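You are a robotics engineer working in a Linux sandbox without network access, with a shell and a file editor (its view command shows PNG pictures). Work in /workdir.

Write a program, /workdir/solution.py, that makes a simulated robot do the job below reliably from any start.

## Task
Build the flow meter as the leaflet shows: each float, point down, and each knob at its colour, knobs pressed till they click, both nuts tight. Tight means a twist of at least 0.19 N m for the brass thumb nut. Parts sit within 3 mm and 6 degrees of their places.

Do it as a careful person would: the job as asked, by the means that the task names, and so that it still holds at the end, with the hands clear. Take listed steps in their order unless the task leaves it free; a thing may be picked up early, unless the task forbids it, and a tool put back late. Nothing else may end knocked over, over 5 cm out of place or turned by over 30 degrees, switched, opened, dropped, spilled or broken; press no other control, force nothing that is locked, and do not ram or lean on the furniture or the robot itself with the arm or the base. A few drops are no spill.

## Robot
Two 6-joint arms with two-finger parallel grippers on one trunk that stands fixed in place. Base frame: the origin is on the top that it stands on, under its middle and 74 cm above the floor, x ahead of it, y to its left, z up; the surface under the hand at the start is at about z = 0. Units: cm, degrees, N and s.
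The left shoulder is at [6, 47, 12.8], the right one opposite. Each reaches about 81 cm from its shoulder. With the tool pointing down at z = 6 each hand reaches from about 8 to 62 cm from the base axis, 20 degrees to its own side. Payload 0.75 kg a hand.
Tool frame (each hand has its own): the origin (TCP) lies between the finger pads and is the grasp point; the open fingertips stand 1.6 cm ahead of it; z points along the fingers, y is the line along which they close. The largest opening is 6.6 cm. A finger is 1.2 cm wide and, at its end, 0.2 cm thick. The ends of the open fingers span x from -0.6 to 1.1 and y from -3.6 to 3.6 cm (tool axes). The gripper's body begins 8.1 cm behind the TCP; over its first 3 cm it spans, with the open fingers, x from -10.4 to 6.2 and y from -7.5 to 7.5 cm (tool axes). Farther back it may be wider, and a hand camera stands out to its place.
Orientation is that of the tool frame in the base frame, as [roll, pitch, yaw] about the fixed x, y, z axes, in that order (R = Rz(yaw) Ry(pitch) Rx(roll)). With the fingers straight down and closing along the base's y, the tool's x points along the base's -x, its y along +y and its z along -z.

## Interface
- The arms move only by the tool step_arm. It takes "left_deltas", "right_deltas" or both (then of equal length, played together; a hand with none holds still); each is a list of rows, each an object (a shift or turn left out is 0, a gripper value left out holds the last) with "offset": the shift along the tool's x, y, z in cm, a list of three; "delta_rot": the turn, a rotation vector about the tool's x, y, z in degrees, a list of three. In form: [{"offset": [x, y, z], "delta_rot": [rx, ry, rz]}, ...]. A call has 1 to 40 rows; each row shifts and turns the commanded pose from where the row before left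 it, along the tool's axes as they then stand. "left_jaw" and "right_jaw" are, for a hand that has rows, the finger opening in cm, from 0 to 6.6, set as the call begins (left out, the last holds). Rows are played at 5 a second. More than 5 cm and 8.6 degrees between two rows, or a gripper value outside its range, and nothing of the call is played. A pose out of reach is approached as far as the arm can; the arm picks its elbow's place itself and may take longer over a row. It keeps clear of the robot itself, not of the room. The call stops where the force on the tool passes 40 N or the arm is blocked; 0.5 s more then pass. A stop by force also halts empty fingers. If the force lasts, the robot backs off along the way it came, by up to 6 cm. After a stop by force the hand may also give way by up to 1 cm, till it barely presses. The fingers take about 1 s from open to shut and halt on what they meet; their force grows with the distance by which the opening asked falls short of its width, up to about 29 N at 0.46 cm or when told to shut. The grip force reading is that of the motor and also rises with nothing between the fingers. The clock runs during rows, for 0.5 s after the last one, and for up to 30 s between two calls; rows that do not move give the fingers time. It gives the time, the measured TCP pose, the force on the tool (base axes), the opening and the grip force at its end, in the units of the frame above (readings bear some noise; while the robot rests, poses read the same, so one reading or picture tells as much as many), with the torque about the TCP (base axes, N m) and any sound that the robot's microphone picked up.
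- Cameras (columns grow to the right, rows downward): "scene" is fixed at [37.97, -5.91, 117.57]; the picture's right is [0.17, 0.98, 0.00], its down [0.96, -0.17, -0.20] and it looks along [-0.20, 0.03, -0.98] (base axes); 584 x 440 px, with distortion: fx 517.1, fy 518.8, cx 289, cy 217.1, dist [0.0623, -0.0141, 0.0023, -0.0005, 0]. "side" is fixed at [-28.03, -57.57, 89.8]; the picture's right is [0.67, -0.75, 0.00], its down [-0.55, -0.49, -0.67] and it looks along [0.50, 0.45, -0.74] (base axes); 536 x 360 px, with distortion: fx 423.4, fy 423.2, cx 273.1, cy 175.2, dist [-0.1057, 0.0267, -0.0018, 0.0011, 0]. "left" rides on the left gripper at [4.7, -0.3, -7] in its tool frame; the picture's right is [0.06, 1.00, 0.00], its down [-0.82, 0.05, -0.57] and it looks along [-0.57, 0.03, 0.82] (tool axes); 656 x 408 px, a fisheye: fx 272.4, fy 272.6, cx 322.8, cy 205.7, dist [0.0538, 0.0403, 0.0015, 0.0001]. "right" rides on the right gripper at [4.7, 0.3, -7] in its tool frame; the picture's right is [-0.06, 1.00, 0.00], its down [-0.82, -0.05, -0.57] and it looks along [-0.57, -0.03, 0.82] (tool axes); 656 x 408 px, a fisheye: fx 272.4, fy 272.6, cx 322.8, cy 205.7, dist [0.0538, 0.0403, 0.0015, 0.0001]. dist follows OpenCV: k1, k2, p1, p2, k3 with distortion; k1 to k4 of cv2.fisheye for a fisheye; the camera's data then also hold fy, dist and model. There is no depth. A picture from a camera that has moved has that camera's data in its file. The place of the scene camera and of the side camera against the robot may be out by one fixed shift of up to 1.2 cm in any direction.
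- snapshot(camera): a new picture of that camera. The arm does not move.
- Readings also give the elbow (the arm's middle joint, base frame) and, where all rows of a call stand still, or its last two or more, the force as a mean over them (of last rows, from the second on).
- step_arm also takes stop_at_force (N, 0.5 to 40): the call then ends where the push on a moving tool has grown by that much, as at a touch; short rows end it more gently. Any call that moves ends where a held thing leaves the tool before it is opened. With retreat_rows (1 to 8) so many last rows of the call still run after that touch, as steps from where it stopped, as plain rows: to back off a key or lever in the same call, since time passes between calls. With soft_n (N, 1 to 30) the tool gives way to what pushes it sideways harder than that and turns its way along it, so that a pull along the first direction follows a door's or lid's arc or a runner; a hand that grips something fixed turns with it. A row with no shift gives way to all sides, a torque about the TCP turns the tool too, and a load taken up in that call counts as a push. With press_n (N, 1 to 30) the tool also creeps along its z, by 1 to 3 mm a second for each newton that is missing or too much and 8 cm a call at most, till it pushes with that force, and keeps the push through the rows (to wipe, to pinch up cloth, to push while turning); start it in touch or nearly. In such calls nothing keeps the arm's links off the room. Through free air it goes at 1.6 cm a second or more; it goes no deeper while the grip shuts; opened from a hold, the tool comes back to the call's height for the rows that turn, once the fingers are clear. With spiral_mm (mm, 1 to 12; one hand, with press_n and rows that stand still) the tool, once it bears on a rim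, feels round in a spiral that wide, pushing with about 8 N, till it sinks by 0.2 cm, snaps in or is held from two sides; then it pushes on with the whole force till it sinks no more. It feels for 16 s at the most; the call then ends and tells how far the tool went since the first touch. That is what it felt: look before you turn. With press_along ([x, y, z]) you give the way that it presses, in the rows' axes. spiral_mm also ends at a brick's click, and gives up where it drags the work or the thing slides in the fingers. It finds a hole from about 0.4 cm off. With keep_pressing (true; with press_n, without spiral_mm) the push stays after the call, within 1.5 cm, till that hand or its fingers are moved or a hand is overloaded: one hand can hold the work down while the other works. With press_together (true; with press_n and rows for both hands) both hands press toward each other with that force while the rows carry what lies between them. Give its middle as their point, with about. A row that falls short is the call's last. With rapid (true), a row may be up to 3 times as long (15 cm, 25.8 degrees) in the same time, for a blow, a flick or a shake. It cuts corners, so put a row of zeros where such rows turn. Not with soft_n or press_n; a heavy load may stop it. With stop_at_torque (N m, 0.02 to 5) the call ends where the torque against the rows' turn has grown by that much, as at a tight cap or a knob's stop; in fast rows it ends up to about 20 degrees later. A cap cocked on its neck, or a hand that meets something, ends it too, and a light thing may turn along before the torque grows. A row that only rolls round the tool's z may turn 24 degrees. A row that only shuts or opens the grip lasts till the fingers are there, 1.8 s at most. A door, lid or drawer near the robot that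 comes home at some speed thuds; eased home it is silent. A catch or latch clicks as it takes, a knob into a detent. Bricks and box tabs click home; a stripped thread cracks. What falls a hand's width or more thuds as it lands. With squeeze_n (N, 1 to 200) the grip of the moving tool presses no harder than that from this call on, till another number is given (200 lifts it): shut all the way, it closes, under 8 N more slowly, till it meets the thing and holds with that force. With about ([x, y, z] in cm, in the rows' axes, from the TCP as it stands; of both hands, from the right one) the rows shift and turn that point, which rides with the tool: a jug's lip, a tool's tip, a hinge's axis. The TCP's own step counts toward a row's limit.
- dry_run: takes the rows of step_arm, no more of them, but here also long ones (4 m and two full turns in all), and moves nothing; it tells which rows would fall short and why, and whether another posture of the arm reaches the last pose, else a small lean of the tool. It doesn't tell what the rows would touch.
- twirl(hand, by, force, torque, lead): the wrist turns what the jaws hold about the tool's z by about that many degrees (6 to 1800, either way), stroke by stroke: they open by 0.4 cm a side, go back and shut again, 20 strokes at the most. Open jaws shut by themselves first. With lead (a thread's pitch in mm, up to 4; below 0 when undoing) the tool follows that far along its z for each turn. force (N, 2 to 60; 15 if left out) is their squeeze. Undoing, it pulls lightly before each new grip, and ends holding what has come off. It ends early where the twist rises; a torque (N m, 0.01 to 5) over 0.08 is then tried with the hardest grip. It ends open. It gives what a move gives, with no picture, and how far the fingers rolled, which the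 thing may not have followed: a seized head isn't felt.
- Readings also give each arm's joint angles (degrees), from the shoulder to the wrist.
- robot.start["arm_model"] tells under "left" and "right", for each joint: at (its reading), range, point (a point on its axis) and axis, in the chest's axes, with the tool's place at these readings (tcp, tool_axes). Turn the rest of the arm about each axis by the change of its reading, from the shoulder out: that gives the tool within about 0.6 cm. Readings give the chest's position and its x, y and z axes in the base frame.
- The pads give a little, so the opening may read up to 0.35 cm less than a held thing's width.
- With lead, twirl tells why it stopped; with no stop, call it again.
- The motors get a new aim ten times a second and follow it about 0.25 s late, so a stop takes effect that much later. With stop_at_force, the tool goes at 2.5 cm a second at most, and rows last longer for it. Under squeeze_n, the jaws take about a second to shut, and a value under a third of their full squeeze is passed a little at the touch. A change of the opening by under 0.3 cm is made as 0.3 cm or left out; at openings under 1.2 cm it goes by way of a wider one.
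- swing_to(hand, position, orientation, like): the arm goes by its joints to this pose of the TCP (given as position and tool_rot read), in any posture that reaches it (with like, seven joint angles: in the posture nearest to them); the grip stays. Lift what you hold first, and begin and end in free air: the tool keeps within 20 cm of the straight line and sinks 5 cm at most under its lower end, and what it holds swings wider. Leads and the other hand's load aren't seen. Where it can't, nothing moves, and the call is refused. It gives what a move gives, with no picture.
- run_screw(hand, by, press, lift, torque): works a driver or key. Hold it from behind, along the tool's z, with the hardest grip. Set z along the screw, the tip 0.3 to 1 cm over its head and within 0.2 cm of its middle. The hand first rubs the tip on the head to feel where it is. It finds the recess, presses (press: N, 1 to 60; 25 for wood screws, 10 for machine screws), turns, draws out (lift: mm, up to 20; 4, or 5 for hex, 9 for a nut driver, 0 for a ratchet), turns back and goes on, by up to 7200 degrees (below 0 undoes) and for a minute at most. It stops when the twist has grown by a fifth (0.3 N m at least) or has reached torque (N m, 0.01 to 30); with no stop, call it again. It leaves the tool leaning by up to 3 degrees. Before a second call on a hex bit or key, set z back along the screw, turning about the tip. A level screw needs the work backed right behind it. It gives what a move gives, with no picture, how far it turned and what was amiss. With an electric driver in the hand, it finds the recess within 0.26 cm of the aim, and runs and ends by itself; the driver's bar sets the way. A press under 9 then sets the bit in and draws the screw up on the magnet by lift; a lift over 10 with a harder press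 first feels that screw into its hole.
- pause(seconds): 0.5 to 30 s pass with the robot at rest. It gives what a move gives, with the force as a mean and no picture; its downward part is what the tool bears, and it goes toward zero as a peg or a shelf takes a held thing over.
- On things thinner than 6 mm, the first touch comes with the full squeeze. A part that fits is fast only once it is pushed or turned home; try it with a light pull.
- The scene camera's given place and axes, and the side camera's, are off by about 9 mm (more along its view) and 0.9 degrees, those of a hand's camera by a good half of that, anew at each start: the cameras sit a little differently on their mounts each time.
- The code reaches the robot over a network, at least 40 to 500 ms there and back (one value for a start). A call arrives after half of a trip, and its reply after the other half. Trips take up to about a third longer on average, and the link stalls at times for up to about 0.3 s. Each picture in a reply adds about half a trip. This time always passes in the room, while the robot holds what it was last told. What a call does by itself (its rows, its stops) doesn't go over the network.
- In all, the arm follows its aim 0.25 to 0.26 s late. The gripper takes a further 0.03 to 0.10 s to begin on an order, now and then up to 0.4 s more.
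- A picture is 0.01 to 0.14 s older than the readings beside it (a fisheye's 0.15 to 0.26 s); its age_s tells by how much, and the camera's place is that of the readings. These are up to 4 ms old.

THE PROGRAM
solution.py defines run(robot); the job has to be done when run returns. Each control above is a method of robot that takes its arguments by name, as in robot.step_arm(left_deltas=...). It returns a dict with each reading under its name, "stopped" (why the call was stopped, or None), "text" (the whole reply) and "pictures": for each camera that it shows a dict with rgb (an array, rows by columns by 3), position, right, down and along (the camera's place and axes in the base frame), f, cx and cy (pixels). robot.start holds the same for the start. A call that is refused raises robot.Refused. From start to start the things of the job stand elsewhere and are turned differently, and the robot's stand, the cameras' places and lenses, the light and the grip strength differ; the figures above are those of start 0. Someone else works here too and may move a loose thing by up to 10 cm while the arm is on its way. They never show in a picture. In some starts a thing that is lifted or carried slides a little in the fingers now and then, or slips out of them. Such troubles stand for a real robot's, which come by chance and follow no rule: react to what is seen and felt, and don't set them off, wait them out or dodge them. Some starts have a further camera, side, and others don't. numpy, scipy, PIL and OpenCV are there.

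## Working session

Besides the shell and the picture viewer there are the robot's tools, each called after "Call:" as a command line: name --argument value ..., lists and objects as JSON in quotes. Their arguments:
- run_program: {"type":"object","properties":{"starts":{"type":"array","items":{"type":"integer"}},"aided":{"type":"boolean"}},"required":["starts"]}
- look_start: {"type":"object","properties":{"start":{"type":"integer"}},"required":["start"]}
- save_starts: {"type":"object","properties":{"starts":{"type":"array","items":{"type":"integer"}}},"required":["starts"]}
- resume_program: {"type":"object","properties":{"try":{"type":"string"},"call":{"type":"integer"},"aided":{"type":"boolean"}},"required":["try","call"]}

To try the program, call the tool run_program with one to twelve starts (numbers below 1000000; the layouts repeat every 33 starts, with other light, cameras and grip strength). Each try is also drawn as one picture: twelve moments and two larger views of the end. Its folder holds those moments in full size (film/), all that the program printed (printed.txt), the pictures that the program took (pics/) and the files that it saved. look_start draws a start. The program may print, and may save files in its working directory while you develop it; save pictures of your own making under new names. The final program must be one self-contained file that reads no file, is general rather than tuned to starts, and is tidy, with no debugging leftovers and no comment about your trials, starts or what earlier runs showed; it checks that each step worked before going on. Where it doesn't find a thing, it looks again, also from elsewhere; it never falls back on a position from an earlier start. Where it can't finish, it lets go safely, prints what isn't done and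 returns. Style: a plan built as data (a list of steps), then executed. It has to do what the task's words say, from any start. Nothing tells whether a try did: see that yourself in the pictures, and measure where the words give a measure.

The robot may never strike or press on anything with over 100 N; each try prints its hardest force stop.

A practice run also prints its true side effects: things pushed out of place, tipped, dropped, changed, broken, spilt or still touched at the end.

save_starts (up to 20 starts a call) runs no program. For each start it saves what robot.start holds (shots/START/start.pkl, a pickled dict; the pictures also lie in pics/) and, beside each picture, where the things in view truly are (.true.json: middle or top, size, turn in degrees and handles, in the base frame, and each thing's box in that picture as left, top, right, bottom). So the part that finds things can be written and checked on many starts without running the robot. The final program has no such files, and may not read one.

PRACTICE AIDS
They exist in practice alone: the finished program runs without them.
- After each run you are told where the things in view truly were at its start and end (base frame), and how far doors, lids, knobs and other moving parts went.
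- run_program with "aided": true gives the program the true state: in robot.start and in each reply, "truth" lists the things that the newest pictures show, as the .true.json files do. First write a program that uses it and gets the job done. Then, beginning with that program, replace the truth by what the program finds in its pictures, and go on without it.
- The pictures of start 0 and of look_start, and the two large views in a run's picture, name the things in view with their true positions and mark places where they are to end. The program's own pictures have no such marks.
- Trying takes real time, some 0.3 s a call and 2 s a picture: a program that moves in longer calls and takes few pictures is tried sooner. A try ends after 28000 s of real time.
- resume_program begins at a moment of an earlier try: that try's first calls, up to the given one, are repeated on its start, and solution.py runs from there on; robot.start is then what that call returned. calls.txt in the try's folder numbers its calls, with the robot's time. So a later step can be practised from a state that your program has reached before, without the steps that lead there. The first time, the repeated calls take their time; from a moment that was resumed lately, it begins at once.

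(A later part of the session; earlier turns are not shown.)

View /workdir/tmp/o.png

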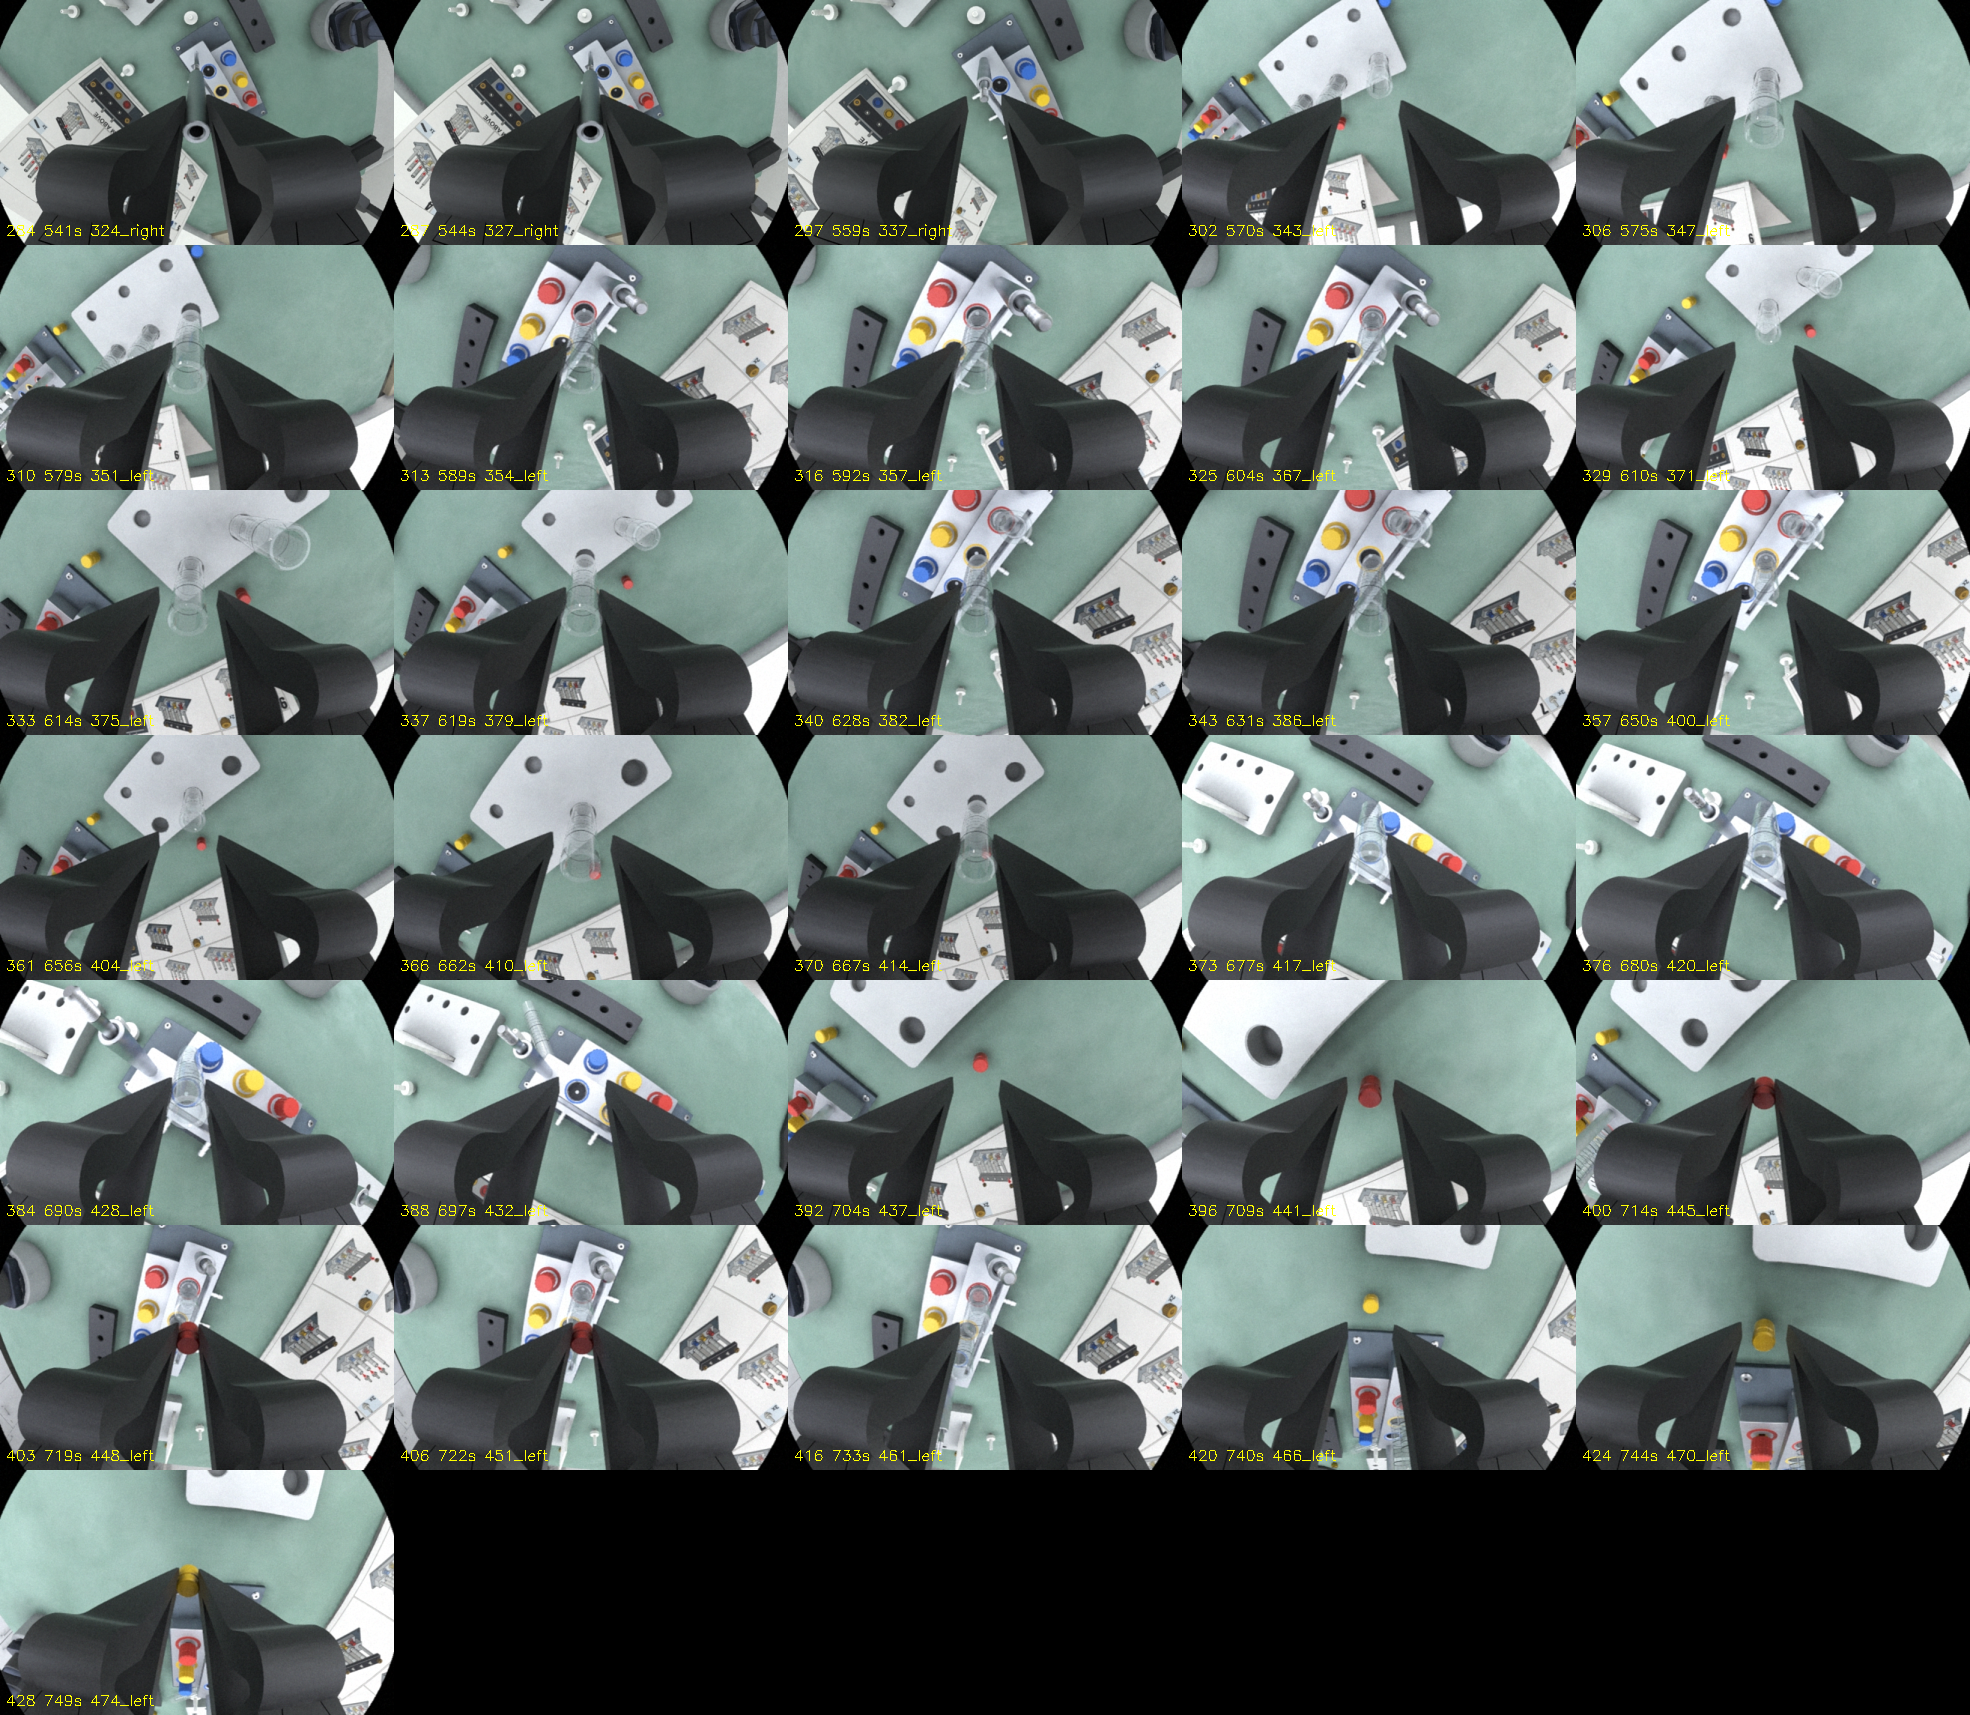

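```bash
cd /workdir && python3 - <<'E'
import cv2,numpy as np
r='runs/039_start357/pics/'
ims=[cv2.putText(cv2.resize(cv2.imread(r+p+'_left.png')[20:340,190:450],None,fx=2,fy=2,interpolation=cv2.INTER_CUBIC),p,(5,20),0,.7,(0,255,255),2) for p in ('382','414','417','420','428','432')]
cv2.imwrite('tmp/o.png',np.vstack([np.hstack(ims[i:i+3]) for i in range(0,len(ims),3)]))
E
sed -n 366,392p runs/039_start357/calls.txt; cat src/45_fit.py src/40_models.py
```

```text
366 662.1 s snapshot
367 663.4 s step_arm
368 665.4 s step_arm
369 666.6 s pause
370 666.7 s snapshot
371 675.5 s step_arm
372 676.6 s pause
373 676.8 s snapshot
374 678.5 s step_arm
375 679.6 s pause
376 679.8 s snapshot
377 683.0 s step_arm
378 684.2 s step_arm
379 685.6 s step_arm
380 687.0 s step_arm
381 687.9 s step_arm
382 689.2 s step_arm
383 690.3 s pause
384 690.5 s snapshot
385 693.7 s step_arm
386 695.5 s step_arm
387 696.7 s pause
388 696.8 s snapshot
389 697.4 s dry_run
390 703.0 s step_arm
391 704.2 s pause
392 704.4 s snapshot


# ---------------------------------------------------------------- fitting edges to pictures

@dataclass
class Fit:
    pose: np.ndarray
    information: np.ndarray
    support: float
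    count: float

    @property
    def score(self):
        """The share of the edges that were found, less where they are few."""
        return self.support * self.count / (self.count + 10)

    @property
    def evidence(self):
        """The number of edges that were found, less a share of those that were looked for."""
        return self.count * (1 - 0.4 / max(self.support, 1e-6))


UNSEEN = Fit(pose(), np.zeros((6, 6)), 0.0, 0.0)


def best_of(fits):
    return max(fits, key=lambda found: found.score, default=UNSEEN)


def play_of(shift, turns, frame=pose()):
    """How far a thing may be off along and about the axes of a frame that rides on it, as a 6 x 6 matrix."""
    R = frame[:3, :3]
    carried = np.block([[R, np.radians(np.cross(frame[:3, 3], R.T).T)], [0 * R, R]])
    return carried * np.maximum(np.concatenate([np.broadcast_to(shift, 3), np.broadcast_to(turns, 3)]), 0.005)


def visible_edges(shape, where, view, hiders=None):
    to_camera = inverse(view.camera) @ where
    edges = shape.outline(inverse(to_camera)[:3, 3])
    points = apply(to_camera, edges[:, :3])
    keep = view.within(view.pixels(points)) & (points[:, 2] > 0)
    edges, points = edges[keep], points[keep]
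    if view.arm and shape is not FINGERS:
        edges = edges[~view.behind_fingers(points, 0.03)]
    if hiders is not None:
        edges = edges[~hidden(hiders, apply(where, edges[:, :3]), view.camera[:3, 3], 0.05)]
    return edges


def edge_pixels(edges, to_camera, view):
    """The samples' pixels, and the outward normals of their edges in the picture."""
    uv, ahead, out = (view.pixels(apply(to_camera, edges[:, :3] + 0.01 * step))
                      for step in (0, edges[:, 3:6], edges[:, 6:9]))
    normal = unit(ahead - uv)[:, ::-1] * [-1, 1]
    return uv, normal * np.sign((normal * (out - uv)).sum(1))[:, None]


def contrast(inside_less_outside, paint):
    any_kind = ~paint.any(-1)
    return np.where(any_kind, 0.6 * norm(inside_less_outside, axis=-1), (inside_less_outside * paint).sum(-1))


def find_edges(view, uv, normal, paint, reach):
    """How far along each normal an edge lies, and a weight for its strength."""
    steps = np.arange(-reach - 2, reach + 2.01, 0.25)
    image = view.rgb.astype(np.float32)
    colours = sum(sample(image, (uv + k * normal[:, ::-1] * [-1, 1])[:, None] + steps[:, None] * normal[:, None],
                         cv2.INTER_CUBIC) for k in (-1, 0, 1)) / 3
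    slope = contrast(-4 * ndimage.gaussian_filter1d(colours, 2.6, axis=1, order=1, mode="nearest"), paint[:, None])
    before, here, after, steps = slope[:, :-2], slope[:, 1:-1], slope[:, 2:], steps[1:-1]
    peak = (here > before) & (here >= after) & (here > 0) & (np.abs(steps) <= reach)
    best = np.where(peak, np.sqrt(np.abs(here)) * np.exp(-0.5 * (steps / reach)**2), -1).argmax(1)
    a, b, c, found = (values[np.arange(len(uv)), best] for values in (before, here, after, peak))
    offset = steps[best] + np.where(found, 0.125 * (a - c) / np.minimum(a - 2 * b + c, -1e-9), 0)
    grain = np.sqrt(np.where(paint.any(1), (paint @ view.grain * paint).sum(1), 0.36 * view.grain.trace()))
    return offset, found * np.clip((b - 2 * grain - 0.7) / (3 * grain + 2), 0, 1)


def refine(start, sights, guess, spread, reaches):
    """Moves a pose till its edges lie on those of the pictures.

    Blur makes all edges seem a little farther in or out, which is a seventh unknown.
    """
    where, prior = start, np.diag([0, 0, 0, 0, 0, 0, 60.0])
    prior[:6, :6] = np.linalg.inv(spread @ spread.T)
    for reach in reaches:
        slopes, offsets, strengths = [], [], []
        for view, camera, edges in sights:
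            to_camera = inverse(camera) @ where
            uv, normal = edge_pixels(edges, to_camera, view)
            offset, strength = find_edges(view, uv, normal, edges[:, 9:], reach)
            moved = view.pixels(apply(to_camera, edges[:, None, :3] + 1e-3 * np.eye(3))) - uv[:, None]
            slope = 1e3 * (moved * normal[:, None]).sum(-1)
            slopes.append(np.column_stack([slope, np.radians(np.cross(edges[:, :3], slope)), np.ones(len(uv))]))
            offsets.append(offset)
            strengths.append(strength * view.within(uv))
        J, offset, strength = np.vstack(slopes), np.concatenate(offsets), np.concatenate(strengths)
        astray, step = np.append(twist_of(inverse(guess) @ where), 0), np.zeros(7)
        for width in (0.8, 0.6, 0.45, 0.4, 0.4):
            weight = strength / (1 + ((offset - J @ step) / (width * reach))**2)**2
            information = J.T @ (J * weight[:, None])
            step = np.linalg.solve(information + prior, J.T @ (weight * offset) - prior @ astray)
        where = where @ twist(step[:6])
    agreement = strength / (1 + ((offset - J @ step) / 1.2)**2)**2
    shared = np.outer(information[6, :6], information[6, :6]) / (information[6, 6] + prior[6, 6])
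    return Fit(where, information[:6, :6] - shared, agreement.mean(), agreement.sum())


def likely_poses(sights, guess, spread, tries):
    """Poses round the guess, best first, with the share of their edges that have contrast in the pictures."""
    steps = np.random.default_rng(0).normal(0, 1, (tries, 6))
    steps[0] = 0
    poses = guess @ twist(steps @ spread.T)
    scores = np.zeros(tries)
    for view, camera, edges in sights:
        edges = edges[::len(edges) // 90 + 1]
        normal = edge_pixels(edges, inverse(camera) @ guess, view)[1]
        uv = view.pixels(apply(inverse(camera) @ poses, edges[:, :3]))
        inside, outside = (sample(view.blurred, uv + side * normal).astype(np.float32) for side in (-1.8, 1.8))
        step = np.maximum(contrast(inside - outside, edges[:, 9:]), 0)
        scores += (np.tanh(step / 30) * view.within(uv)).mean(1) / len(sights)
    order = np.argsort(-scores)
    return poses[order], scores[order]


def sights_of(shape, where, views, hiders):
    sights = [(view, view.camera, visible_edges(shape, where, view, hiders)) for view in views]
    return [sight for sight in sights if len(sight[2]) > 3]


def fit(shape, guess, views, spread, hiders=None, tries=0):
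    """The pose of a thing, known beforehand within a spread (see play_of)."""
    sights = sights_of(shape, guess, views, hiders)
    if not sights:
        return UNSEEN
    starts = [guess, *likely_poses(sights, guess, spread, tries)[0][:3]] if tries else [guess]
    best = max((refine(start, sights, guess, spread, (5, 3, 2)) for start in starts), key=lambda f: f.count)
    sights = sights_of(shape, best.pose, views, hiders)
    return refine(best.pose, sights, guess, spread, (2.5, 1.6, 1.6)) if sights else UNSEEN


COLOUR_Y = {"red": 4.6, "yellow": 0.0, "blue": -4.6}
DECK, KNOB_DECK, KNOB_X, SLOT_X, ROD_Y, ROD_TOP = 3.5, 2.515, -4.2, 1.73, 8.6, 15.05
WHITE = GREY + BRIGHT

METER = Shape(
    "meter",
    [block(-6.7, 3.4, -11.85, 11.85, 0, 0.6), block(-2, 2.8, -9.8, 9.8, 0, DECK), block(-6.2, -2, -7.2, 7.2, 0, KNOB_DECK)]
    + [post(KNOB_X, y, 0.3, KNOB_DECK, DECK + 0.5) for y in COLOUR_Y.values()]
    + [block(2.8, 5.0, y - 0.4, y + 0.4, 1.3, 2.5) for y in COLOUR_Y.values()]
    + [post(0, y, 0.3, DECK, ROD_TOP) for y in (ROD_Y, -ROD_Y)],
    np.vstack(
        [ring(KNOB_X, y, KNOB_DECK, radius, side * PAINTS[colour])
         for colour, y in COLOUR_Y.items() for radius, side in ((1.482, 1), (1.093, -1))]
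        + [ring(0, y, DECK, 1.421, PAINTS[colour]) for colour, y in COLOUR_Y.items()]
        + [rectangle(-2, 2.805, -9.778, 9.778, DECK, BRIGHT),
           line((-6.183, -6.8, KNOB_DECK), (-6.183, 6.8, KNOB_DECK), -X, BRIGHT, 20)]
        + [line((-5.9, s * 7.16, KNOB_DECK), (-2.6, s * 7.16, KNOB_DECK), s * Y, BRIGHT, 6) for s in (1, -1)]))
METER_BLOCKS = Shape("meter without its foot plate", METER.solids[1:])

FINGERS = Shape("open fingers", [], np.vstack([
    line(np.multiply(a, mirror), np.multiply(b, mirror), np.multiply(outward, mirror), -BRIGHT, count)
    for mirror in ((1, 1, 1), (1, -1, 1)) for a, b, outward, count in (
        ((0.70, 3.293, 1.5), (0.01, 3.290, 1.5), (0, -1, 0.3), 8),
        ((0.926, 3.658, 1.2), (1.544, 4.906, -1.8), (1, 0.3, 0.3), 18),
        ((-0.218, 3.321, 1.2), (-1.933, 3.800, -3.5), (-0.3, -1, 0), 18))]))

LEAFLET = Shape("leaflet", [block(0.55 * z - 0.2, 18, -21.4, 21.4, z, z + 3) for z in range(0, 27, 3)])

TUBE_RACK = Shape("tube rack", [block(-7.8, 2.2, -8.2, 8.2, 0, 2.4, 0.6)], np.vstack(
    [rectangle(-7.81, 2.21, -8.21, 8.21, 2.4, WHITE, 0.8)]
    + [ring(-5.8, y, 2.4, 0.685, -BRIGHT, 14) for y in (5.5, 0, -5.5)]))
SLEEVE_RACK = Shape("sleeve rack", [block(-5, 5, -10.4, 10.4, 0, 2.2, 0.6)], np.vstack(
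    [rectangle(-5.01, 5.01, -10.42, 10.42, 2.2, WHITE, 0.8)]
    + [ring(-3.22, y, 2.2, 0.7, -BRIGHT, 14) for y in (4.4, 0, -4.4)]))

KNOBS = {colour: turned(colour + " knob", [(0, 1), (1.66, 1), (1.8, 0.86)], paint, colour, [1.1, 0.7],
                        [ring(0, 0, 0, 0.33, -BRIGHT, 20)])
         for colour, paint in PAINTS.items()}
FLOATS = {colour: turned(colour + " float", [(0, 0.23), (0.5, 0.625), (2.13, 0.625), (2.2, 0.58)], paint, colour,
                         [1.85, 1.2, 0.85], [ring(0, 0, 0, 0.23, BRIGHT, 12)])
          for colour, paint in PAINTS.items()}
STOPPER = turned("stopper", [(0, 0.67), (0.85, 0.67), (0.85, 1.15), (1.7, 1.15), (1.7, 0.43), (4.15, 0.42), (4.6, 0.32)],
                 WHITE, "light", [1.4, 3.3])
NUT = turned("nut", [(0, 0.57), (0.45, 0.57), (0.45, 0.97), (1.4, 0.97)], PAINTS["yellow"], "yellow", [1.0, 0.65],
             [ring(0, 0, z, radius, paint, count) for z, radius, paint, count in (
                 (1.4, 0.32, -BRIGHT, 16), (1.4, 0.97, PAINTS["yellow"], 30), (0.45, 0.97, PAINTS["yellow"], 30),
                 (0, 0.34, -BRIGHT, 16), (0, 0.57, BRIGHT, 16))])
SLEEVE = turned("sleeve", [(0, 0.65), (8.5, 0.65)], ANY, "light", [6.7], [ring(0, 0, 8.5, 0.31, -BRIGHT, 12)], clarity=0.8)
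TUBE = turned("tube", [(0, 1), (9, 1)], ANY, "light", [7.6],
              [band(2, 1.02, 6), band(4.5, 1.02, 10), band(7, 1.02, 24), ring(0, 0, 9, 0.71, -BRIGHT, 20)],
              is_clear=True, clarity=0.48)
PLATE = Shape("backing plate", [block(-0.2, 0.2, -7, 7, 0, 9.4)], paint=ANY, tint="light", clarity=0.65,
              holds=tuple((0, y, 7.9) for y in (-5.5, -3.6, -2, -1.3, -0.7, 0, 0.7, 1.3, 2, 3.6, 5.5)))
BAR = Shape("head bar", [block(-2.2, 2.2, -9.8, 9.8, 0, 1.6)],
            np.vstack([ring(0, y, 1.6, 0.54, -BRIGHT, 12) for y in COLOUR_Y.values()]
                      + [ring(0, y, 1.6, 0.37, -BRIGHT, 10) for y in (ROD_Y, -ROD_Y)]),
            -BRIGHT, "dark", ((0, 0, 1.0),))

# What the racks always hold, and the holes in which a small part may stand.
RACKED = {TUBE_RACK: [(TUBE, flat(0, y, 0.6)) for y in (5.5, 0, -5.5)],
          SLEEVE_RACK: [(SLEEVE, flat(0, y, 0.65)) for y in (8.8, -8.8)] + [(PLATE, flat(3.8, 0, 0.6))]}
HOLES = {TUBE_RACK: [(shape, flat(-5.8, y, 1.5)) for y in (5.5, 0, -5.5) for shape in FLOATS.values()],
         SLEEVE_RACK: [(STOPPER, flat(-3.2, y, 1.35)) for y in (4.4, 0, -4.4)]}
LOOSE = [*KNOBS.values(), *FLOATS.values(), STOPPER, STOPPER, STOPPER, NUT, NUT]
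```

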